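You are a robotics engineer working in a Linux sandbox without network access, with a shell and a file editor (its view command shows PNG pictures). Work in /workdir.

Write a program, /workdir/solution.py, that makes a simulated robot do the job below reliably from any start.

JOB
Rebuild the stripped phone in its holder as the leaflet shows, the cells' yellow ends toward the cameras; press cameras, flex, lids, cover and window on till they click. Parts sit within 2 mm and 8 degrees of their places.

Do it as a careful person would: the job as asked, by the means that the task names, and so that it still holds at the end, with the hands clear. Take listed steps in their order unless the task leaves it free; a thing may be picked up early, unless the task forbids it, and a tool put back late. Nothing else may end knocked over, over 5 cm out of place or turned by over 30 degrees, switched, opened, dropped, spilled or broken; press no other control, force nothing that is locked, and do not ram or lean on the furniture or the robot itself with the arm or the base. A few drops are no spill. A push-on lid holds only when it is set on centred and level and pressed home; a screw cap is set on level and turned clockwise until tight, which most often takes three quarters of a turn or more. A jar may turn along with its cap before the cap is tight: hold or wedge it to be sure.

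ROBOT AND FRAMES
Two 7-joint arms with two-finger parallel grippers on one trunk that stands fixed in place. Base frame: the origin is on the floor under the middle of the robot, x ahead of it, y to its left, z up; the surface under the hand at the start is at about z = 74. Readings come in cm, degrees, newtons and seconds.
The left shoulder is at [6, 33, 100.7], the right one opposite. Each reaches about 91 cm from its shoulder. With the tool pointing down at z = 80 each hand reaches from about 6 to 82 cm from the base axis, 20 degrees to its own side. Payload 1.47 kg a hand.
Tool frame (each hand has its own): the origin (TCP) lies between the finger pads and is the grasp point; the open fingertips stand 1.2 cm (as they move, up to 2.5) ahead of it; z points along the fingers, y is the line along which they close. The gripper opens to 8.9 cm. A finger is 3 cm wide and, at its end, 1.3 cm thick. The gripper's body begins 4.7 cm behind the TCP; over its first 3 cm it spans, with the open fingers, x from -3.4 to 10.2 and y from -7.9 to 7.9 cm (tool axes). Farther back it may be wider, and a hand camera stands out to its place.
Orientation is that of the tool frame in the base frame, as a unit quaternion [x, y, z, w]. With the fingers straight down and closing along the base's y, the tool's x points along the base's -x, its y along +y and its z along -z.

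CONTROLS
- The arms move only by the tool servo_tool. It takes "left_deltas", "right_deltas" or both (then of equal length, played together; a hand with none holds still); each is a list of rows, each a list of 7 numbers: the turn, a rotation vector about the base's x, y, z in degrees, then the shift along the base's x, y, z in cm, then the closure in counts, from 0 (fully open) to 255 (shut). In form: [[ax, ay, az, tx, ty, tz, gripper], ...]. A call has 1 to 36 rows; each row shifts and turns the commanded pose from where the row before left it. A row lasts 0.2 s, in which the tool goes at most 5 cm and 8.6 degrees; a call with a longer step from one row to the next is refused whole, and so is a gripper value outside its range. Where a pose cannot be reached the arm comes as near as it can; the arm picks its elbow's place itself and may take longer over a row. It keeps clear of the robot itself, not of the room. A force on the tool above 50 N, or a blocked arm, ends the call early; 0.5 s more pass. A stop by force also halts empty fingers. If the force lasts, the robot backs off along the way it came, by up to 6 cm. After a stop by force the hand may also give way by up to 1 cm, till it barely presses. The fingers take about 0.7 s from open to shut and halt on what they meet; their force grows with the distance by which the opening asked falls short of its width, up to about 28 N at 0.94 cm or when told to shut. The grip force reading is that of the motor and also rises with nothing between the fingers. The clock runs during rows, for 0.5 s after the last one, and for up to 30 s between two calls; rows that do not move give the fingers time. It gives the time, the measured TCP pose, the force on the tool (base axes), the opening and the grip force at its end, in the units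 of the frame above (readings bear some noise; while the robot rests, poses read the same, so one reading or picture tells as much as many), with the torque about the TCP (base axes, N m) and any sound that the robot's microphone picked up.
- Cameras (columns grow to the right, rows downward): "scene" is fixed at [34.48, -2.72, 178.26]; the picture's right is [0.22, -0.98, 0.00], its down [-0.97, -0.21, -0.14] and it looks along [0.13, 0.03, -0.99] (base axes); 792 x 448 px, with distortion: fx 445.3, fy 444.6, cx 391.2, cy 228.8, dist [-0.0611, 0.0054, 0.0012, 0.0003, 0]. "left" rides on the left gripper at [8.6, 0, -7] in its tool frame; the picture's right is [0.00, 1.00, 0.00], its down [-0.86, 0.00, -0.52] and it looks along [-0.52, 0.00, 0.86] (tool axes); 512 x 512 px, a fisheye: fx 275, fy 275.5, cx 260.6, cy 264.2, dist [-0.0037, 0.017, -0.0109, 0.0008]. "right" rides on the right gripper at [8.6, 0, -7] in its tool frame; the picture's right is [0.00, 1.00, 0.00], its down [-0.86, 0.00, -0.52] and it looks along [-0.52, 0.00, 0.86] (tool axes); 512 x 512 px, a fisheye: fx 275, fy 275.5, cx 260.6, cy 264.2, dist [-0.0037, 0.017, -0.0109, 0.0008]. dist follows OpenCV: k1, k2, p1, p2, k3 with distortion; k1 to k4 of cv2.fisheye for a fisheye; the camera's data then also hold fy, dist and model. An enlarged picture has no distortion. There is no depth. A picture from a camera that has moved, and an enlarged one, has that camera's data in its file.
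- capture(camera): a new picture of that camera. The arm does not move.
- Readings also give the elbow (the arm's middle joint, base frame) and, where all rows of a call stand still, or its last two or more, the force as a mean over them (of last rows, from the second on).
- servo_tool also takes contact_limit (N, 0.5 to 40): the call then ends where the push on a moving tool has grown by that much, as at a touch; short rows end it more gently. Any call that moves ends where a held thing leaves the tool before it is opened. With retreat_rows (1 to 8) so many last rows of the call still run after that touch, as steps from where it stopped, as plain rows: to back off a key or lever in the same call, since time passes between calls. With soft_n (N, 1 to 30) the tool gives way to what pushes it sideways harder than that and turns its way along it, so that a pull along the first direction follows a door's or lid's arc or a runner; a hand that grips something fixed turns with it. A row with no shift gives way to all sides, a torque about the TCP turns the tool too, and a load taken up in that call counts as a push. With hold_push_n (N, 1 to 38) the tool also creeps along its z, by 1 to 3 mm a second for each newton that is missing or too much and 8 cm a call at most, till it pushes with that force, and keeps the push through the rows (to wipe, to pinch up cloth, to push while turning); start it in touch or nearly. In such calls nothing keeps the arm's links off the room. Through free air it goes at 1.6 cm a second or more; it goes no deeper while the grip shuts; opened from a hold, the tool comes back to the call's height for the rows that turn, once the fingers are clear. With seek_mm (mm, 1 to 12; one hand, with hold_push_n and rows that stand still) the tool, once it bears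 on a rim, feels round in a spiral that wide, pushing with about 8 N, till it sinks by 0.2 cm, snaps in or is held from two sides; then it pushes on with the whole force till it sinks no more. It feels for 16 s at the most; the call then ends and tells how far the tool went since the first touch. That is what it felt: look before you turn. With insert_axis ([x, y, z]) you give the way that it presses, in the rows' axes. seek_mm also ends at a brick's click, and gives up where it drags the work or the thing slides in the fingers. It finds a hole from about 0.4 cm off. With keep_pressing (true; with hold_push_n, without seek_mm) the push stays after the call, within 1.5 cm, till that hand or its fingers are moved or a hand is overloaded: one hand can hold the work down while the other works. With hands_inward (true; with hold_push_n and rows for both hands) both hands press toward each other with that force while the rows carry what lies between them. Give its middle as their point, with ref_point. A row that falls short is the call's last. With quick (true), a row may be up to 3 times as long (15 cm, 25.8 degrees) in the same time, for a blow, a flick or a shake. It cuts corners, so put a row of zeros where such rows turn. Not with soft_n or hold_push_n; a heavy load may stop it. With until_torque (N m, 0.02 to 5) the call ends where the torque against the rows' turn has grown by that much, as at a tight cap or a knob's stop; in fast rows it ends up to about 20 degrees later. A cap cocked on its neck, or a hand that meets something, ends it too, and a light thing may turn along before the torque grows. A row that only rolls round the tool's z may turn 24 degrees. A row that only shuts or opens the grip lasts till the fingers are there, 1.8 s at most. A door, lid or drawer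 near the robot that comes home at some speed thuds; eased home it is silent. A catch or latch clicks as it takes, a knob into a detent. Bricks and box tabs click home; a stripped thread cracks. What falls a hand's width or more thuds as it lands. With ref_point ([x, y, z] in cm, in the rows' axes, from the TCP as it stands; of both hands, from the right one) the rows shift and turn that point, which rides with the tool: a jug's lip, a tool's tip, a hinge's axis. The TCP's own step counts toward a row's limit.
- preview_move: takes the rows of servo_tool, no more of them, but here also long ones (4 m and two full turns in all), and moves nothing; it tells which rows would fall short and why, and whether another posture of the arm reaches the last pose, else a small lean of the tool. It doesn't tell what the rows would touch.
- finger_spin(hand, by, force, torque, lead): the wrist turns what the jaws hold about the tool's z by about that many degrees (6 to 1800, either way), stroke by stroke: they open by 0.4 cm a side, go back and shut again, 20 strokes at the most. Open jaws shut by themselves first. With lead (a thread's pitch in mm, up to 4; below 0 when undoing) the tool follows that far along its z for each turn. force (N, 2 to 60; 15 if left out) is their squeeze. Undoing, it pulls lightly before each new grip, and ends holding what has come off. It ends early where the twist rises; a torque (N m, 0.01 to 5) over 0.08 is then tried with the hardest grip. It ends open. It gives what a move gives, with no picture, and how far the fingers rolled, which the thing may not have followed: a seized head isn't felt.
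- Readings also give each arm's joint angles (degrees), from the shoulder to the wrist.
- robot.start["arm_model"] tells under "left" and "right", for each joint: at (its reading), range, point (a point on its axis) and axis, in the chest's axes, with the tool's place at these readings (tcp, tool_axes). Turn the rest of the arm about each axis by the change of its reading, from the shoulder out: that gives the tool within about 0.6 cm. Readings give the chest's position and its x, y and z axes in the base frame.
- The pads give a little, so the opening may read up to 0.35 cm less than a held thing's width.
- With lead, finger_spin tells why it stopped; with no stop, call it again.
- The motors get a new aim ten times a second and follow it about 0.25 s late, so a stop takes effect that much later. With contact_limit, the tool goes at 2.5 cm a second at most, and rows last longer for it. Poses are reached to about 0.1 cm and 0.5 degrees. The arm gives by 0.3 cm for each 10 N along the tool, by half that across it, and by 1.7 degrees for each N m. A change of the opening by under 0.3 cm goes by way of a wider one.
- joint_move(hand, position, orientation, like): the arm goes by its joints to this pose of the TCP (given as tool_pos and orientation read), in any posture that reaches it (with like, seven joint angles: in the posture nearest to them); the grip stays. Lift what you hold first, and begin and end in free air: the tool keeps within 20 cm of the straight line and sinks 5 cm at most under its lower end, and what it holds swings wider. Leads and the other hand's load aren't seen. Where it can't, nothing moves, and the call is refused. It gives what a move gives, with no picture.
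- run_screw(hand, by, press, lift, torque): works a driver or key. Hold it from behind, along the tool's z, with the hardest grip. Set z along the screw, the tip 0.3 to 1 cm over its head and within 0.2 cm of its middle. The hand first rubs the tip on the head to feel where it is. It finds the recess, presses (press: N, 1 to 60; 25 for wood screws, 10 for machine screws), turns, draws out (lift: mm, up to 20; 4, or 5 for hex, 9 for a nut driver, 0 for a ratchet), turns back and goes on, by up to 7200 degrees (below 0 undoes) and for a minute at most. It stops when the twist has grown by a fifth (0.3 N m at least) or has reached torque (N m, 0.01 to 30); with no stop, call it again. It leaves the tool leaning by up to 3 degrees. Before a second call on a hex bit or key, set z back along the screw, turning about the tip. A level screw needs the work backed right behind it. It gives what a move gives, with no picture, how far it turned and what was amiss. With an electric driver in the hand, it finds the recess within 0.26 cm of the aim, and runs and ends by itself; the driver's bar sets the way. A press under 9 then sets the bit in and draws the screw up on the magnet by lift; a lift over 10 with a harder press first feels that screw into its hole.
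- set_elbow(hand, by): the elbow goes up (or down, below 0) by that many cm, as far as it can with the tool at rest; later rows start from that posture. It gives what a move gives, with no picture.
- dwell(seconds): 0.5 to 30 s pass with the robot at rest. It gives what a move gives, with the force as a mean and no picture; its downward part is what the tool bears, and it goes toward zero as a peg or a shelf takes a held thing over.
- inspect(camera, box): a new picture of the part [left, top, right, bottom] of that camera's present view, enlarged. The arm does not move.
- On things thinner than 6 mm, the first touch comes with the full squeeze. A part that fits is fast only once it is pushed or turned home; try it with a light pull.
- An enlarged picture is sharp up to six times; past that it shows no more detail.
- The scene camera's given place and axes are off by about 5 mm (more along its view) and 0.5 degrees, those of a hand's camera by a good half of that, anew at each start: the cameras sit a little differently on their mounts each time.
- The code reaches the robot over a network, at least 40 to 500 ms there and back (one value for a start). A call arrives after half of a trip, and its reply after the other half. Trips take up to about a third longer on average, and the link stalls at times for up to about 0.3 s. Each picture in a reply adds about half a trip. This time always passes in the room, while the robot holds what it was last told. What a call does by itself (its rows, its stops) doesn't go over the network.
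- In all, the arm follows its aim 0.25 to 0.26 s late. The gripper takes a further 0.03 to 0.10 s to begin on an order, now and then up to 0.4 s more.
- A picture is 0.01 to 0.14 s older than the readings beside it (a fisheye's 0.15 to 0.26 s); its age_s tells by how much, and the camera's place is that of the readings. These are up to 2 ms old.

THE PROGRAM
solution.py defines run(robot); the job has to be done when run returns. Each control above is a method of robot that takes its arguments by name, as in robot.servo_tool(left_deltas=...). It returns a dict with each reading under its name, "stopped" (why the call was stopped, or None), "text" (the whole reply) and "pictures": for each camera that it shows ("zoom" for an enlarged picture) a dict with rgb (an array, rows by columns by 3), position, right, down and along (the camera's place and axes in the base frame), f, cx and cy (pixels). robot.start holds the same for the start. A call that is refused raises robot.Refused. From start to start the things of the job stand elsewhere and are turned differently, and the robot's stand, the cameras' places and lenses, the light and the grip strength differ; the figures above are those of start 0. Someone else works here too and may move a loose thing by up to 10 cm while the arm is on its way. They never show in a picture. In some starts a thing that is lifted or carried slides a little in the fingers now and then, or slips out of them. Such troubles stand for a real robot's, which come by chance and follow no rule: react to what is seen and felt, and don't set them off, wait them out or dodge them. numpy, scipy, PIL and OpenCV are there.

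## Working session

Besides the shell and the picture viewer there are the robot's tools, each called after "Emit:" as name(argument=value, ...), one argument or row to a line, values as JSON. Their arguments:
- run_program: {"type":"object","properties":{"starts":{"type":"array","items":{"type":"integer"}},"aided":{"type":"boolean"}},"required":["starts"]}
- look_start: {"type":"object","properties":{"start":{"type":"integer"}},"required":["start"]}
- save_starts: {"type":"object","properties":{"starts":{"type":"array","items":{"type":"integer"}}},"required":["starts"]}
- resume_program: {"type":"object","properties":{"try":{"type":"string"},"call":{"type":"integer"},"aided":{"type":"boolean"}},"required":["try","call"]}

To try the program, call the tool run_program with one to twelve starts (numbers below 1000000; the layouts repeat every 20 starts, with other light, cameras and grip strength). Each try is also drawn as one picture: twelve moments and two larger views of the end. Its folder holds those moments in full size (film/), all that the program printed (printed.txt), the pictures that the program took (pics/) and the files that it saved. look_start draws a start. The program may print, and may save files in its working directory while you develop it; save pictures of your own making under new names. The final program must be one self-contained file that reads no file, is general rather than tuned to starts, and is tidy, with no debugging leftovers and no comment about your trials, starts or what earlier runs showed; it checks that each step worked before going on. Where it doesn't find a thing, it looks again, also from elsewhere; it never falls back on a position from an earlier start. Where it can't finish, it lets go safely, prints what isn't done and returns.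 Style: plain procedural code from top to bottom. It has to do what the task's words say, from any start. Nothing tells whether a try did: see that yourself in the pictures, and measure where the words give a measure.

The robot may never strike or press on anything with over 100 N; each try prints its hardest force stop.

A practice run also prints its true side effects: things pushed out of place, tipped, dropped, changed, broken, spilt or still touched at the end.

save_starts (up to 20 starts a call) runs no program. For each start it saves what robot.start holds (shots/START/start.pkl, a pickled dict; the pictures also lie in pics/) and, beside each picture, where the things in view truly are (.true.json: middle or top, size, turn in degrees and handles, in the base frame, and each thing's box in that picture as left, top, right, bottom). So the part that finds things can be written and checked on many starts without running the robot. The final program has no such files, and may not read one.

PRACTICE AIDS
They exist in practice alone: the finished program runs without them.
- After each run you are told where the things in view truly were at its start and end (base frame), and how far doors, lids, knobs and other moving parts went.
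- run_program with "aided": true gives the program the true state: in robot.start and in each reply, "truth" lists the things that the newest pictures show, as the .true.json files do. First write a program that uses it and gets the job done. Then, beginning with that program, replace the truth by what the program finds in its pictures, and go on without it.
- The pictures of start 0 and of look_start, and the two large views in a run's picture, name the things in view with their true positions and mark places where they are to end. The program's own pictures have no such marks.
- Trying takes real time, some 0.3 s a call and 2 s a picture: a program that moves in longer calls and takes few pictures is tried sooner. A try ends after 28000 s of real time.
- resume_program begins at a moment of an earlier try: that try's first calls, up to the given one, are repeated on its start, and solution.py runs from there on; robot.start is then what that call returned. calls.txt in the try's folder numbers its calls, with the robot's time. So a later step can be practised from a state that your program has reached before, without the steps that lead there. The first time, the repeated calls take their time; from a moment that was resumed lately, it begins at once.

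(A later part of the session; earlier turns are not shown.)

```bash
cd /workdir && cat src/g_look.py
```

```text
# ---------------------------------------------------------------------------------------------
# Looking about
# ---------------------------------------------------------------------------------------------
# The job is a dict: robot, hands, the busy hand, the holder's pose, the seats that are filled, the
# parts that were lost, the grips that failed, and the loose things seen so far, each a dict of
# name, pose and score.

OVERVIEW_BOX, SURVEY_BOX, FINGERS_BOX = (130, 40, 390, 300), (150, 4, 370, 224), (112, 140, 412, 440)


def finger_edges():
    """The outline of the open fingers as the hand's camera sees it, in the hand's frame."""
    lines = [((1.4, 4.417, 1.9), (1.4, 4.417, -0.8), (1, -1, 0), 14), ((1, 4.445, -1.058), (-1, 4.445, -1.058), (0, -1, -1), 12),
             ((-1.5, 4.85, -1.036), (-1.5, 5.15, -1.036), (-1, 0, -1), 6), ((-1.5, 5.2, 0.2), (-1.5, 5.2, -0.9), (-1, 1, 0), 10)]
    rows = []
    for side in (1, -1):
        for *vectors, count in lines:
            start, end, out = np.array(vectors, float) * (1, side, 1)
            rows += [[point, unit(end - start), unit(out), unit(CAMERA[:3, 3]), NONE, unit(np.ones(3))]
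                     for point in np.linspace(start, end, count)]
    return np.array(rows)


def table_level(job):
    return job["holder"][2, 3] - FLOOR_HEIGHT


def seat_pose(job, seat):
    return job["holder"] @ pose_at(SEATS[seat][1])


def part_of(thing):
    return PART_OF.get(thing["name"], thing["name"])


def middle_of(thing):
    return apply(thing["pose"], UP * MODELS[thing["name"]]["height"] / 2)


def phone_solids(job, grow=0.0):
    return [solid for seat in job["filled"] for solid in solids_of(SHAPES[SEATS[seat][0]], seat_pose(job, seat), grow)]


def balance(hand, views):
    """Set the camera's gain so that the table, which fills most of the views, has its usual colour."""
    gain = (TABLE_COLOUR / np.median([np.median(view["rgb"][::4, ::4], (0, 1)) for view in views], 0)).astype(np.float32)
    hand["gain"] = hand["gain"] * gain
    for view in views:
        view["rgb"] *= gain


def holder_in(view, z, low, high):
    """The holder's pose in the view and the share of its edges that show there."""
    model = MODELS["holder"]
    rough = [match for plan in busy_plans(view, z, low, high) for match in rough_poses(plan, "holder", count=2)]
    fits = [fit([view], model["edges"], model["blocks"], pose @ pose_at(NONE, yaw), (1, 1, 1, 0.5, 0.5, 10), (0.5, 0.3, 0.2, 0.1))
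            for _, pose in sorted(rough, key=lambda match: -match[0])[:3] for yaw in (0, 180)]
    return max(fits, key=lambda found: found[1], default=(None, 0.0))


def find_holder(job, hand):
    """Look down from high up, from one place after another, till the holder shows."""
    for x, y in ((44, 7), (56, 7), (44, 22), (56, 20), (44, -8)):
        swing(job, hand, pose_at((x, y * hand["side"], 104), 180))
        job["busy"] = hand
        view = picture_of(job, hand, OVERVIEW_BOX)
        balance(hand, [view])
        pose, share = holder_in(view, 74 + FLOOR_HEIGHT, np.array([15, -50]), np.array([85, 50]))
        if share > 0.7:
            return pose_at(pose[:3, 3], yaw_of(pose))
    raise RuntimeError("the holder was not found")


def calibrate(job, hand):
    """Measure how the camera sits on the hand: its tilt from the level phone, its place from the
    fingers. Gives the holder's pose as this hand sees it."""
    model, fingers = MODELS["holder"], finger_edges()
    walls = np.concatenate([FLOOR_EDGES, *WALLS.values()])
    mounts, seen = [], []
    for yaw in (45, 135, -135, -45, 90, 180, 0, -90):
        pose = pose_at(job["holder"][:3, 3] + UP * 7.4, hand["side"] * yaw) @ pose_at((5, 0, 0))
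        if len(mounts) == 2 or not within_reach(job, hand, pose) or travel(job, hand, pose):
            continue
        move(job, hand, width=OPENING)
        view = picture_of(job, hand, OVERVIEW_BOX)
        holder, _ = holder_in(view, job["holder"][2, 3], job["holder"][:2, 3] - 12, job["holder"][:2, 3] + 12)
        if holder is None:
            continue
        holder, share = fit([view], walls, model["blocks"], holder, (1, 1, 1, 1, 1, 3), (0.08, 0.05, 0.04, 0.03))
        level = turn(np.degrees(np.cross(holder[:3, 2], UP)))
        camera = inverse(view["hand"]) @ pose_at(view["pose"][:3, 3], axes=level @ view["pose"][:3, :3])
        own = dict(picture_of(job, hand, FINGERS_BOX), pose=camera, fingers=[])
        off, fingers_share = fit([own], fingers, [], np.eye(4), (0.5, 0.5, 0.5, 0.08, 0.08, 0.4), (1.0, 0.6, 0.3, 0.15, 0.08, 0.04, 0.03))
        if min(share, fingers_share) > 0.7:
            mounts.append(inverse(off) @ camera)
            seen.append((view["hand"], inverse(view["pose"]) @ holder))
    if not mounts:
        raise RuntimeError(f"the {hand['name']} camera could not be calibrated")
    hand["mount"] = mean_pose(mounts)
    return [pose @ hand["mount"] @ holder for pose, holder in seen]


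def mean_pose(poses):
    axes = Rotation.from_matrix([pose[:3, :3] for pose in poses]).mean().as_matrix()
    return pose_at(np.mean([pose[:3, 3] for pose in poses], 0), axes=axes)


def overhead(job, point):
    """A hand and its pose, as a list, from which its camera looks straight down on the point."""
    middle = job["holder"][:3, 3]
    poses = [pose_at(np.r_[point[:2], middle[2] + 17.4], yaw) @ pose_at((8.6, 0, 0)) for yaw in (0, 90, 180, 270)]
    poses.sort(key=lambda pose: np.linalg.norm(pose[:2, 3] - middle[:2] + (3, 0)))
    hands = sorted(job["hands"], key=lambda hand: -hand["side"] * point[1])
    return [(hand, pose) for hand in hands for pose in poses if within_reach(job, hand, pose)][:1]


def survey_poses(job):
    """A hand and a pose for each view of a grid that covers the table round the holder."""
    places = [(x, y, 0) for row, y in enumerate((-34, -18, -2, 14, 28)) for x in (16, 2, -12)[::1 - 2 * (row % 2)]]
    return [choice for place in places for choice in overhead(job, job["holder"][:3, 3] + place)]


def wanted(job):
    """The names of the parts that are not in the phone yet, as often as they occur."""
    return [name for seat, (name, _) in SEATS.items() if seat not in job["filled"]]


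def missing(job):
    return job["lost"] & {*wanted(job)}


def stands_on_table(job, view, thing):
    """Toward the leaflet, a part has table round it and a drawing has not."""
    middle, radius = middle_of(thing), MODELS[thing["name"]]["radius"]
    if middle[0] < job["holder"][0, 3] + 19:
        return True
    ring = middle + (radius + 0.8) * turn(np.arange(0, 360, 15)[:, None] * UP)[:, 0]
    colours = colour_index(sample(view["rgb"], project(view, ring)[0][None]))
    return LIKENESS[list(COLOURS).index("table"), colours].mean() > 90


def ways_of(job, part):
    """The shapes in which to look for a part: once it is lost, it may lie on any face."""
    return [part, *FALLEN[part]] if part in job["lost"] else [part]


def sightings(view, plans, name, level, tilts, doubt):
    """The few things in the plans that look most like the shape with its foot at about the level."""
    model = MODELS[name]
    rough = [match for plan in plans for match in rough_poses(plan, name, tilts, count=3 if len(plans) == 1 else 2)]
    for merit, pose in sorted(rough, key=lambda match: -match[0])[:3]:
        sight = view["pose"][:3, 3] - pose[:3, 3]
        pose = shifted(pose, sight * (level - pose[2, 3]) / sight[2])
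        pose, share = track([view], name, pose, doubt, FINE[:3] * max(1, model["size"] / 2.5))
        yield dict(name=name, pose=pose, score=share * np.sqrt(merit * colour_match(view, model, pose)))


def things_on_table(job, view):
    """Whatever looks like one of the wanted parts on the table, in a view from overhead. Any
    patch of about its size may be a lost part."""
    middle, table = job["holder"][:3, 3], table_level(job)
    plans = list(busy_plans(view, table + 0.5, middle[:2] - (22, 46), middle[:2] + (29, 42)))
    names = {name for part in (*wanted(job), "rest") for name in ways_of(job, part)}
    things = [thing for name in names for thing in sightings(view, plans, name, table, (0,), (1, 1, 0.3, 2, 2, 20))]
    things += [dict(name=part, pose=on_table(job, pose_at(plan["middle"])), score=0.4) for part in missing(job) for plan in plans
               if 0 < max(plan["seen"].shape) * plan["pitch"] - 1.4 * MODELS[part]["radius"] < MODELS[part]["radius"] + 3
               and plan["middle"][0] < middle[0] + 20 and -38 < plan["middle"][1] - middle[1] < 34]
    return [thing for thing in things if stands_on_table(job, view, thing)]


def things_on_phone(job, view):
    """Whatever looks like a lost part on the phone or its holder, in a view from overhead."""
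    level = job["holder"][:3, 3] + UP * 0.2
    if not in_picture(view, project(view, level)[0], -100):
        return []
    plans = [plan_round(view, level + UP * 0.6, np.array([10.0, 7.0]))]
    return [thing for part in missing(job) for name in ways_of(job, part)
            for thing in sightings(view, plans, name, level[2], (0, 18), (1, 1, 0.7, 8, 8, 20))]


def is_fitted(job, thing):
    """Whether the sighting is of a part that already sits in the phone."""
    return any(SEATS[seat][0] == part_of(thing) and np.linalg.norm((seat_pose(job, seat) - thing["pose"])[:2, 3]) < 1.2
               and abs(wrap(yaw_of(thing["pose"]) - yaw_of(job["holder"]), 180)) < 10 for seat in job["filled"])


def discount(job, thing):
    """By how much to doubt a sighting where the holder, or for a lost part another thing, is."""
    x, y, _ = np.abs(apply(inverse(job["holder"]), middle_of(thing)))
    if (x < 8.2 and y < 3.8) or (x < 0.8 and y < 7.2) or thing["pose"][2, 3] > table_level(job) + 1.5:
        return 0.5
    known = [other for other in believed(job) if other["score"] > 0.45 and part_of(other) not in missing(job)]
    return 0.35 if part_of(thing) in job["lost"] and any(covers(other, middle_of(thing), 0.3) for other in known) else 1.0


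def remember(job, views):
    """Add what the views show to what is known, best first, each thing once."""
    things = [thing for view in views for thing in things_on_table(job, view) + things_on_phone(job, view)]
    things = [dict(thing, score=thing["score"] * discount(job, thing)) for thing in things if not is_fitted(job, thing)]
    things, job["loose"] = job["loose"] + [thing for thing in things if thing["score"] > 0.15], []
    for thing in sorted(things, key=lambda thing: -thing["score"]):
        if not any(part_of(other) == part_of(thing) and covers(other, middle_of(thing), 0.3) for other in job["loose"]):
            job["loose"].append(thing)


def covers(thing, point, margin=0.0):
    """Whether the thing lies over or under the point."""
    flat = pose_at(middle_of(thing), yaw_of(thing["pose"]))
    return depth_in(SHAPES[thing["name"]][0], apply(inverse(flat), point)) > -margin


def believed(job):
    """The sightings that best account for the parts: no more of a kind than there are, and none
    that is only a poorer reading of another."""
    left, chosen = wanted(job) + ["rest"], []
    for second_round in (False, True):
        for thing in job["loose"]:
            shared = any(covers(other, middle_of(thing)) for other in chosen)
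            if part_of(thing) in left and not any(other is thing for other in chosen) and (second_round or not shared):
                left.remove(part_of(thing))
                chosen.append(thing)
    return chosen


def others(job, thing):
    return [other for other in job["loose"] if other is not thing]


def forget(job, thing):
    job["loose"] = others(job, thing)


def survey(job):
    """Look over the whole table, first with the busy hand and then with the other."""
    poses = survey_poses(job)
    for hand in sorted(job["hands"], key=lambda hand: hand is not job["busy"]):
        own = [pose for chosen, pose in poses if chosen is hand][::-hand["side"]]
        views = [picture_of(job, hand, SURVEY_BOX) for pose in own[::-1] if not travel(job, hand, pose)]
        if views:
            balance(hand, views)
        remember(job, views)


def glance(job, hand, pose):
    if not travel(job, hand, pose):
        remember(job, [picture_of(job, hand, SURVEY_BOX)])


def look_for(job, part, point):
    """Look down on the place where the part was lost or left to fall."""
    job["lost"].add(part)
    job["missed"] = point
    for hand, pose in overhead(job, point):
        glance(job, hand, pose)


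def track(views, name, pose, doubt, reaches=FINE):
    """Fit a part's edges from a near guess."""
    return fit(views, MODELS[name]["edges"], SHAPES[name], pose, doubt, reaches)


def recognise(job, views, name, pose, doubt, reaches):
    """Fit a shape from a near guess. Its score asks for its edges and its colours, and that it is
    not sunk in the table or the phone."""
    model = MODELS[name]
    pose, _ = track(views, name, pose, doubt, reaches)
    pose, share = fit_among(views, model["edges"], SHAPES[name], pose, doubt, (), grid((-0.15, 0, 0.15), (-0.15, 0, 0.15)))
    colours = min(1.0, 2.5 * np.mean([colour_match(view, model, pose) for view in views]))
    points = apply(pose, model["spots"][model["spots"][:, 2] > model["height"] - 0.01]) - UP * 0.08
    sunk = hidden(points, points + UP, solids_of(SHAPES["holder"] + FIXTURES, job["holder"]) + phone_solids(job)).mean()
    possible = pose[2, 3] > table_level(job) - 0.45 and tilt_of(pose) < (42 if PART_OF[name] in job["lost"] else 60)
    return pose, share * colours * (1 - sunk) * possible


def lying_flat(job, view, name, middle):
    """The best fit of the shape as lying flat on the table near the point."""
    model = MODELS[name]
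    plan = plan_round(view, np.r_[middle[:2], table_level(job) + model["height"]], model["radius"] + 1.5)
    fits = [recognise(job, [view], name, pose, (1, 1, 0.12, 0.4, 0.4, 20), FINE[:3] * max(1, model["size"] / 2.5))
            for _, pose in rough_poses(plan, name, count=2)]
    return max(fits, key=lambda found: found[1], default=(pose_at(middle), 0.0))


def lying_anyhow(job, views, name, middle, guess):
    """The best fit of the shape at any height and tilt, from views of different sides."""
    model = MODELS[name]
    reaches, doubt = FINE[:3] * max(1, model["size"] / 2.5), (1, 1, 1, 15, 15, 20)
    tilts = (0, 18, 35, 50) if model["radius"] < 2.5 else (0, 12)
    fits = [recognise(job, views, name, guess, doubt, (0.3, *reaches))]
    for view in views:
        plan = plan_round(view, middle + UP * 0.4, model["radius"] + 1.5)
        for _, pose in rough_poses(plan, name, tilts, count=2):
            pose, _ = track([view], name, pose, doubt, reaches)
            sight = unit(view["pose"][:3, 3] - pose[:3, 3])
            starts = [shifted(pose, sight * along) for along in np.arange(-2.1, 2.2, 0.3)]
            pose = max(starts, key=lambda start: track(views, name, start, np.full(6, 0.01), (0.15,))[1])
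            fits.append(recognise(job, views, name, pose, doubt, (0.25, *reaches)))
    return max(fits, key=lambda found: found[1])


def evidence(views, name, pose, score):
    """By how many edges and colours a fit is borne out more than not: a marked face beats a plain one."""
    model = MODELS[name]
    edges = sum(len(visible_edges(view, model["edges"], pose, SHAPES[name], ())) for view in views)
    return (score - 0.5) * edges * np.sqrt(len({*model["colours"]}))


def highest_corner(name, pose):
    """How high the highest corner of a shape's foot is."""
    return pose[2, 3] + np.abs(pose[2, :2]) @ SHAPES[name][0][2:4] / 2


def is_flat(job, pose):
    return abs(pose[2, 3] - table_level(job)) < 0.25 and tilt_of(pose) < 2.5


def on_table(job, pose):
    return pose_at(np.r_[pose[:2, 3], table_level(job)], yaw_of(pose))


def viewpoints(job, hand, point):
    """Poses at the travel height from which the hand's camera sees the point past open fingers."""
    level = np.r_[point[:2], travel_height(job)]
    poses = [pose_at(level, yaw_of(hand["aim"]) + yaw) @ pose_at((ahead, 0, 0))
             for ahead in (0, 8, -5) for yaw in (0, 90, -90, 45, -45, 135, -135, 180)]
    return [pose for pose in poses if within_reach(job, hand, pose)]


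def second_view(job, hand, first, point, radius):
    """A view of the point from another side than the first, as a list; empty if there is none."""
    for pose in viewpoints(job, hand, point):
        if np.linalg.norm(apply(pose, CAMERA[:3, 3]) - first["pose"][:3, 3]) > 7 and not travel(job, hand, pose):
            return [look_at(job, hand, point, radius)]
    return []


def measure(job, hand, thing):
    """Measure the thing from where the hand is, and from a second side unless it plainly lies
    flat on the table. Gives whether it is there; if not, it is forgotten."""
    if hand["asked"] < OPENING:
        move(job, hand, width=OPENING)
    part, middle = part_of(thing), middle_of(thing)
    radius = 1.15 * MODELS[part]["radius"] + 1.5
    views = [look_at(job, hand, middle, radius)]
    fits = {name: lying_flat(job, views[0], name, middle) for name in ways_of(job, part)}
    if len(fits) > 1 or fits[part][1] < 0.78 or not is_flat(job, fits[part][0]) or crowded(job, thing):
        views += second_view(job, hand, views[0], middle, radius)
        fits = {name: lying_anyhow(job, views, name, middle, guess) for name, (guess, _) in fits.items()}
    names = [name for name, (_, score) in fits.items() if score > (0.45 if name == part else 0.65)]
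    if not names:
        forget(job, thing)
        return False
    name = max(names, key=lambda name: evidence(views, name, *fits[name]))
    pose, score = fits[name]
    thing.update(name=name, pose=pose, score=1 + score)
    thing["flat"] = is_flat(job, pose) or (highest_corner(name, pose) < table_level(job) + 0.45 and not crowded(job, thing))
    if thing["flat"]:
        thing["pose"] = on_table(job, pose)
    remember(job, [])
    return True


def footprint(thing, margin):
    """Points round the thing's outline as seen from above, at a margin from it."""
    _, _, length, width, radius = SHAPES[thing["name"]][0][:5]
    points = [point for point, _ in outline(length + 2 * margin, width + 2 * margin, radius + margin, 0.3)]
    return apply(pose_at(middle_of(thing), yaw_of(thing["pose"])), points)


def obstacles(job, but=None):
    solids = solids_of(SHAPES["holder"] + FIXTURES, job["holder"]) + phone_solids(job)
    for thing in believed(job):
        if thing is not but:
            solids += solids_of(SHAPES[thing["name"]], thing["pose"], 0.05)
    return solids


def crowded(job, thing):
    """Whether the thing is so near another that one may lie on the other."""
    points = np.r_[footprint(thing, 0.3), [middle_of(thing)]]
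    return top_under(points, obstacles(job, thing), 0.0) > 0


def sight_phone(job, view, solids):
    """The phone's pose in a close view, from its holder, its empty pockets and its parts."""
    edges = [HOLDER_EDGES] + [walls for seat, walls in WALLS.items() if seat not in job["filled"]]
    for seat in job["filled"]:
        placed = moved_edges(MODELS[SEATS[seat][0]]["edges"], pose_at(SEATS[seat][1]))
        edges.append(placed[placed[:, 0, 2] > 0.4])
    edges, solids = np.concatenate(edges), phone_solids(job, -0.02) + solids
    doubt, fits = (0.1, 0.1, 0.07, 0.08, 0.08, 0.08), []
    for far in (0.13, 0.28):
        shifts = grid((-far, 0, far), (-far, 0, far)) @ view["pose"][:3, :3].T
        fits.append(fit_among([view], edges, SHAPES["holder"], job["holder"], doubt, solids, shifts))
        if fits[-1][1] > 0.65:
            break
    return max(fits, key=lambda found: found[1])
```

```bash
cd /workdir && cat src/h_handle.py
```

```text
# ---------------------------------------------------------------------------------------------
# Gripping
# ---------------------------------------------------------------------------------------------

SLACK = 0.5             # by which the fingers are wider than a part as they come down over it
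SQUEEZE = 0.45          # by which they are asked to be narrower, for about 11 N
LEAST_DEPTH = 0.33      # the pads begin 0.2 above the fingertips


def grips_on(job, name, pose, solids, slack, glancing=False):
    """The ways to take a part at the pose by its highest block: over the fingers' whole width, or
    glancing, with only their edges. Each has a point between the fingertips, level with the middle
    of the block's top, the room for the fingers below that point, and the depth that they need."""
    blocks = sorted((block for block in SHAPES[name] if block[6] > block[5]), key=lambda block: block[6])
    x, y, length, width, _, _, top, _ = blocks[-1]
    solids = solids + solids_of(blocks[:-1], pose)
    grips = []
    for yaw in range(0, 360, 15 if period_of(name) == 1 else 90):
        span, across = (length, width) if yaw % 180 == 0 else (width, length)
        if across > 6:
            continue
        axes = pose[:3, :3] @ turn(UP * yaw)
        slant = np.arcsin(abs(axes[2, 1]))
        centred = pose_at(apply(pose, (x, y, top)), np.degrees(np.arctan2(-axes[0, 1], axes[1, 1])))
        half = span / 2 * np.hypot(*axes[:2, 0])
        spare = (FINGER_WIDTH / 2 + half - 0.6) if glancing else min(abs(FINGER_WIDTH - span) / 2 + 0.2, 1.0)
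        outer = np.linspace(across / 2 + 0.05, (across + slack) / 2 + FINGER_THICKNESS, 7)
        prints = grid(np.linspace(-0.5, 0.5, 17) * (FINGER_WIDTH + 0.25), np.r_[outer, -outer])
        for offset in np.linspace(-1, 1, 17 if glancing else 9) * (1.0 if period_of(name) == 1 else spare):
            point = centred @ pose_at((offset, 0, 0))
            room = point[2, 3] - top_under(apply(point, prints), solids, table_level(job))
            ends = np.clip((offset - FINGER_WIDTH / 2, offset + FINGER_WIDTH / 2), -half, half) + (0.4, -0.4)
            need = LEAST_DEPTH + across / 2 * np.sin(slant) - max(ends * axes[2, 0])
            grips.append(dict(yaw=yaw, offset=offset, point=point, width=across, room=room, need=need, slant=slant, lean=0))
    return grips


def leaned(grip, lean):
    return dict(grip, point=leaning(grip["point"], lean), lean=lean)


def hand_at(grip, depth):
    """The hand's pose when its tips reach the depth below the grip's point."""
    corner = np.sin(np.radians(abs(grip["lean"]))) * FINGER_WIDTH / 2
    return shifted(grip["point"] @ pose_at(UP * tip_drop(grip["width"])), UP * (corner - depth))


def above(job, pose):
    return at_height(pose, travel_height(job))


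def strain(job, hand, pose):
    """A small cost for a stretched arm, a wrung wrist and a change of hands, and a larger one for
    the left arm near the right and for a grip like one that has failed; infinite if the hand
    cannot come down on the pose."""
    if not (within_reach(job, hand, pose) and within_reach(job, hand, above(job, pose))):
        return np.inf
    out = np.linalg.norm(pose[:2, 3] - SHOULDER[:2] * (1, hand["side"]))
    roll = posture(hand, pose)[6]
    alike = [np.linalg.norm((pose - old)[:3, 3]) for old in job["failed"] if abs(wrap(yaw_of(pose) - yaw_of(old), 180)) < 20]
    again = sum(0.4 / (1 + distance) for distance in alike if distance < 3)
    across = max(-18 - pose[1, 3], 0) * (hand["side"] > 0)
    return 0.004 * max(out - 55, 0) + 0.0003 * abs(roll) + 0.03 * (hand is not job["busy"]) + 0.1 * across + again


def cheapest(plans):
    return min((plan for plan in plans if plan["cost"] < np.inf), key=lambda plan: plan["cost"], default=None)


def plan_fitting(job, thing, seat):
    """The best hand and grip for taking a part that lies flat straight to its seat, or None."""
    name, solids = thing["name"], obstacles(job, thing)
    takes = [grip for grip in grips_on(job, name, thing["pose"], solids, SLACK) if grip["room"] > LEAST_DEPTH]
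    puts = grips_on(job, name, seat_pose(job, seat), solids, 0.3)
    plans = []
    for hand in job["hands"]:
        own = [[(grip, strain(job, hand, hand_at(grip, 0.4))) for grip in grips] for grips in (takes, puts)]
        for take, take_cost in own[0]:
            for put, put_cost in own[1]:
                if abs(take["offset"] - put["offset"]) < 1e-6 and (take["yaw"] - put["yaw"]) % period_of(name) == 0:
                    depth = min(take["room"], float(np.clip(put["room"] - 0.05, 0.45, 0.6)))
                    gap = max(depth - put["room"], 0)
                    camera = np.linalg.norm(apply(put["point"], CAMERA[:3, 3])[:2] - job["holder"][:2, 3])
                    cost = gap + max(0.4 - depth, 0) + 0.08 * abs(take["offset"]) + 0.004 * camera + take_cost + put_cost
                    plans.append(dict(cost=cost, hand=hand, take=take, put=put, depth=depth, gap=gap))
    return cheapest(plans)


def plan_taking(job, thing):
    """The best hand and grip for only lifting the part, or None. To reach far the hand may lean."""
    plans = []
    for straight in grips_on(job, thing["name"], thing["pose"], obstacles(job, thing), SLACK + 0.3 * (not thing.get("flat", True)), True):
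        depth = min(straight["room"], max(min(MODELS[thing["name"]]["height"] + 0.05, 0.6), straight["need"] + 0.25))
        lack = max(straight["need"] + 0.07 - depth, 0)
        cost = 3 * lack + straight["slant"] + 0.08 * abs(straight["offset"])
        for hand in job["hands"]:
            for lean in (0, 4, -4, 8, -8, 12, -12):
                grip = leaned(straight, lean)
                effort = strain(job, hand, hand_at(grip, depth))
                if effort < np.inf:
                    plans.append(dict(cost=cost + effort + 0.03 * abs(lean), hand=hand, take=grip, depth=max(depth, grip["need"]), lack=lack))
                    break
    return cheapest(plans)


def holding(hand):
    return width_of(hand) > hand["asked"] + SQUEEZE / 3


def take(job, thing, plan):
    """Grip the thing as planned and lift it. Gives its pose in the hand's frame, or None."""
    hand, grip, name, depth = plan["hand"], plan["take"], thing["name"], plan["depth"]
    radius = MODELS[name]["radius"] + 0.9
    goal = hand_at(grip, depth)
    if (np.abs(above(job, goal) - hand["aim"]).max() > 0.3 or hand is not job["busy"]) and travel(job, hand, above(job, goal)):
        return None
    move(job, hand, above(job, goal), grip["width"] + SLACK + 0.3 * (not thing["flat"]), rest=0)
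    move(job, hand, shifted(goal, UP * (depth + 0.5 + 2 * grip["slant"])), step=0.5, contact_limit=5)

    # Centre the fingers on the part as it lies now.
    view = look_at(job, hand, middle_of(thing), radius)
    doubt = (0.3, 0.3, 0.05, 0.2, 0.2, 3) if thing["flat"] else (0.3, 0.3, 0.1, 1, 1, 2)
    pose, share = track([view], name, thing["pose"], doubt, (0.3, *FINE))
    if share < 0.45:
        return None
    miss = (pose @ inverse(thing["pose"]) @ goal - view["hand"])[:3, 3]
    twist = wrap(yaw_of(pose) - yaw_of(thing["pose"])) * (period_of(name) > 1)
    goal = pose_at(hand["aim"][:3, 3] + miss, axes=turn(UP * twist) @ hand["aim"][:3, :3])
    move(job, hand, at_height(goal, hand["aim"][2, 3]), rest=0)

    # Take the depth from a touch on what the part lies on, where the fingers have room for that.
    spare, push = grip["room"] - depth, {}
    if thing["flat"] and spare < 0.4:
        move(job, hand, shifted(goal, -UP * (spare + 0.3)), step=0.1, contact_limit=2)
        if spare > 0.12:
            move(job, hand, shifted(hand["aim"], UP * spare), rest=0)
        else:
            depth, push = grip["room"], dict(wait=4, hold_push_n=1.5, insert_axis=[0, 0, -1])
    else:
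        move(job, hand, goal, step=0.1, contact_limit=2)
    blocked = hand["aim"][2, 3] > goal[2, 3] + depth + 0.2
    if not blocked:
        move(job, hand, width=grip["width"] * np.cos(grip["slant"]) - SQUEEZE, rest=3, **push)
    if blocked or not holding(hand) or width_of(hand) > grip["width"] + 0.25 + grip["slant"]:
        job["failed"].append(goal)
        return None

    move(job, hand, shifted(hand["aim"], UP * 1.2), step=0.4)
    held = inverse(hand_at(grip, depth - 0.02)) @ thing["pose"]
    if thing["flat"]:
        view = look_at(job, hand, apply(hand["aim"] @ held, UP * 0.3), radius)
        pose, share = track([view], name, view["hand"] @ held, (0.2, 0.2, 0.04, 1, 1, 1.5), (0.25, *FINE))
        held = inverse(view["hand"]) @ pose if share > 0.45 else None
    return held if holding(hand) else None


def let_go(job, hand):
    """Open the fingers a little and lift them clear."""
    move(job, hand, width=max(width_of(hand) + 0.4, hand["asked"]), rest=2)
    move(job, hand, shifted(hand["aim"], UP * 1.0), step=0.5, rest=0)
    rise(job, hand)


def free_places(job, hand, thing, held, suits):
    """Poses of the hand that would lay the held thing on bare table that suits it, away from where
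    it lay: the roomiest and nearest first."""
    solids, middle = obstacles(job, thing) + solids_of(SHAPES[thing["name"]], thing["pose"]), job["holder"][:3, 3]
    _, _, length, width = SHAPES[thing["name"]][0][:4]
    spots = at_height(job["holder"], table_level(job) - held[2, 3])[:3, 3] + grid(range(-13, 12, 2), range(-30, 27, 2))
    beyond = np.maximum(np.linalg.norm(spots[:, :2] - SHOULDER[:2] * (1, -1), axis=1) - 62, 0)
    spots = spots[np.argsort(np.linalg.norm(spots - hand["aim"][:3, 3], axis=1) + 10 * beyond)]
    yaws = sorted(range(0, 360, 20), key=lambda yaw: abs(wrap(yaw - yaw_of(hand["aim"]))))
    for margin in (3.0, 1.8, 0.8):
        area = grid(*(np.arange(-side / 2 - margin, side / 2 + margin + 0.2, 0.4) for side in (length, width)))
        for spot in spots:
            if top_under(spot + grid((-0.7, 0, 0.7), (-0.7, 0, 0.7)) * margin, solids, 0.0):
                continue
            for pose in (pose_at(spot, yaw) for yaw in yaws):
                lying = on_table(job, pose @ held)
                points = apply(lying, area)
                if points[:, 0].min() > middle[0] - 19 and not top_under(points, solids, 0.0) and strain(job, hand, pose) < 0.15 and suits(lying):
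                    yield pose


def lower(job, hand, z):
    """Bring the hand down till what it holds touches, at about the height z."""
    move(job, hand, at_height(hand["aim"], z + 2.0), step=1.0, rest=0, contact_limit=4)
    move(job, hand, at_height(hand["aim"], z - 1.0), step=0.15, contact_limit=2)


def lay_down(job, hand, thing, held, suits=lambda pose: True):
    """Lay the held thing on a free place, and look for it if it is lost on the way."""
    pose = next(free_places(job, hand, thing, held, suits), at_height(hand["aim"], table_level(job) - held[2, 3]))
    forget(job, thing)
    travel(job, hand, above(job, pose))
    if holding(hand):
        lower(job, hand, pose[2, 3])
    kept, lying = holding(hand), on_table(job, hand["aim"] @ held)
    let_go(job, hand)
    if kept:
        job["loose"].insert(0, dict(name=thing["name"], pose=lying, score=0.95))
    else:
        look_for(job, part_of(thing), lying[:3, 3])


def clear_sightings(job, thing):
    """Forget a part that has been taken up, and the poorer readings of it."""
    job["loose"] = [other for other in job["loose"] if other is not thing and (other["score"] > 0.5 or not covers(thing, middle_of(other), 0.5))]


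def top_of(name, pose, along=0.0):
    """A level pose on the top of the part, at a share of its length from the middle."""
    x, y, length, _, _, _, top, _ = max(SHAPES[name], key=lambda block: block[6])
    return upright(pose @ pose_at((x + along * length, y, top)))


def press(job, spot, solids, force, drag=NONE):
    """Press on the spot with shut fingertips, so that they miss the solids as far as may be. With a
    drag, slide what is there that far."""
    prints, plans = grid(np.linspace(-1.65, 1.65, 12), np.linspace(-1.35, 1.35, 10)), []
    for yaw in (0, 90, 180, 270):
        for offset in grid((0, -0.5, 0.5, -1, 1, -1.5, 1.5), (0, -0.6, 0.6, -1.2, 1.2)):
            tips = spot @ pose_at(NONE, yaw) @ pose_at(offset)
            room = tips[2, 3] - top_under(apply(tips, prints), solids, 0.0)
            cost = max(0.15 - room, 0) * 4 + 0.05 * np.linalg.norm(offset) + 0.5 * (np.abs(offset).max() > 1.1)
            pose = shifted(tips, UP * tip_drop(0))
            plans += [dict(cost=cost + strain(job, hand, pose), hand=hand, pose=pose) for hand in job["hands"]]
    plan = cheapest(plans)
    if plan is None or travel(job, plan["hand"], above(job, plan["pose"])):
        return
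    hand, pose = plan["hand"], plan["pose"]
    move(job, hand, width=0, rest=0)
    move(job, hand, shifted(pose, UP * 1.2), step=0.5, rest=0, contact_limit=force)
    move(job, hand, shifted(pose, -UP * (0.5 + force / 30)), step=0.1, contact_limit=force)
    if drag.any():
        move(job, hand, shifted(hand["aim"], drag + 0.05 * unit(drag)), step=0.04, wait=3, rest=3, hold_push_n=force)
        move(job, hand, shifted(hand["aim"], UP * 0.5), step=0.05, rest=0)
    rise(job, hand)


def slide_clear(job, thing):
    """Slide the thing under the fingertips, away from what stands highest round it."""
    solids, middle = obstacles(job, thing), middle_of(thing)
    ring = np.concatenate([footprint(thing, margin) for margin in (0.3, 1.0, 1.7)])
    heights = [top_under(point[None], solids, table_level(job)) - table_level(job) for point in ring]
    drag = 2.5 * unit(heights @ unit(middle - ring) + (0.01, 0, 0))
    press(job, top_of(thing["name"], thing["pose"]), solids, 3, drag)
    job["failed"] = [old for old in job["failed"] if not covers(thing, old[:3, 3], 1.5)]
    thing.update(pose=shifted(thing["pose"], drag / 2), score=0.49)
    thing.pop("flat")


def set_aside(job, thing, **options):
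    """Take the thing from wherever it lies, and lay it flat where there is room round it. If the
    fingers have no room, or it has slipped them twice, only slide it clear."""
    plan = plan_taking(job, thing)
    if plan is None:
        return
    failures = sum(covers(thing, old[:3, 3], 1.5) for old in job["failed"])
    if plan["lack"] > 0.2 or failures >= 2:
        return slide_clear(job, thing)
    held = take(job, thing, plan)
    if held is None:
        thing.pop("flat")
        let_go(job, plan["hand"])
    else:
        clear_sightings(job, thing)
        lay_down(job, plan["hand"], thing, held, **options)


# ---------------------------------------------------------------------------------------------
# Righting a part that has fallen over
# ---------------------------------------------------------------------------------------------
# The hand takes the part with a corner of its fingers while it leans far to one side, and sets it
# down leaning to the other. That rolls the part onto its next face.

FAR_LEAN, CAMERA_LEAN = 65, 39      # as far as the hand's body and its camera clear the table


@cache
def hull_of(width):
    """Points on those sides of the hand that come low when it leans."""
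    def line(x, half, z):
        return grid((x,), np.linspace(-half, half, 2 + int(2.5 * half))) + UP * z

    fingers = [line(x, width / 2 + 2 + max(z, 0), z) for x in (-1.5, 1.5) for z in np.arange(-2, 4.7, 0.8)]
    camera = [line(x, 2.5, 6) for x in np.arange(-10.2, -3, 0.8)]
    return np.concatenate([*fingers, *camera, line(-3.4, 7, 4.7), *(line(3.4 + z // 12, 7, z) for z in np.arange(4.7, 29, 1.5))])


def hand_clear(job, pose, width, solids):
    """Whether the leaning hand keeps off the robot, the leaflet, the wall and all on the table."""
    points = apply(pose, hull_of(width))
    x, y, _ = (points - job["holder"][:3, 3]).T
    inside = points[:, 0].min() > 20 and x.max() < 21 and y.min() > -40 and y[points[:, 2] < travel_height(job)].max() < 33
    return inside and not hidden(points - UP * 0.4, points + UP, solids).any()


def plan_rolling(job, name, pose, solids):
    """The best hand and grip for rolling a shape over where it lies at the pose, or None. Rolls
    toward the right come first, so that one carries on from the other."""
    top, plans = MODELS[name]["height"], []
    for yaw in range(0, 360, 180 if "on its" in name else 15 if period_of(name) == 1 else 90):
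        length, width = SHAPES[name][0][2:4] if yaw % 180 == 0 else SHAPES[name][0][3:1:-1]
        slender = length > 6 * top or "board" in name
        inside = max(min(length - 0.15, 0.8 if period_of(name) == 1 else 0.5), length - 2.4)
        offset = length / 2 - inside - FINGER_WIDTH / 2 * np.cos(np.radians(FAR_LEAN))
        grip = dict(yaw=yaw, offset=offset, point=pose @ pose_at(UP * top, yaw) @ pose_at((offset, 0, 0)), width=width, room=top, slant=0)
        back = min(np.degrees(np.arcsin((length - inside + 0.3) / FINGER_WIDTH)), CAMERA_LEAN if slender else 90 - FAR_LEAN)
        start, end = hand_at(leaned(grip, FAR_LEAN), top), hand_at(leaned(grip, -back), top)
        if width > 6 or not (hand_clear(job, start, width, solids) and hand_clear(job, end, width, solids)):
            continue
        for hand in job["hands"]:
            if hand["side"] * pose[1, 3] > -8 and within_reach(job, hand, start):
                cost = sum(strain(job, hand, stage) for stage in (start, upright(start), *stages(start, end)))
                cost += (yaw_of(start) < 0) - slender * length
                plans.append(dict(cost=cost, hand=hand, take=leaned(grip, FAR_LEAN), depth=top, end=end))
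    return cheapest(plans)


def roll_over(job, thing):
    """Roll the thing onto its next face; where there is no room for that, move it to where there is."""
    name, solids = thing["name"], obstacles(job, thing)
    plan = plan_rolling(job, name, thing["pose"], [(pose, half + 0.2) for pose, half in solids]) if thing["flat"] else None
    if plan is None:
        solids = [(pose, half + (1.2, 1.2, 0.2)) for pose, half in solids]
        return set_aside(job, thing, suits=lambda pose: plan_rolling(job, name, pose, solids))
    hand = plan["hand"]
    if take(job, thing, plan) is not None:
        move(job, hand, above(job, hand["aim"]), step=1.0, rest=0)
        if not lean_to(job, hand, above(job, plan["end"])):
            lower(job, hand, plan["end"][2, 3])
    let_go(job, hand)
    forget(job, thing)
    look_for(job, part_of(thing), middle_of(thing))
```

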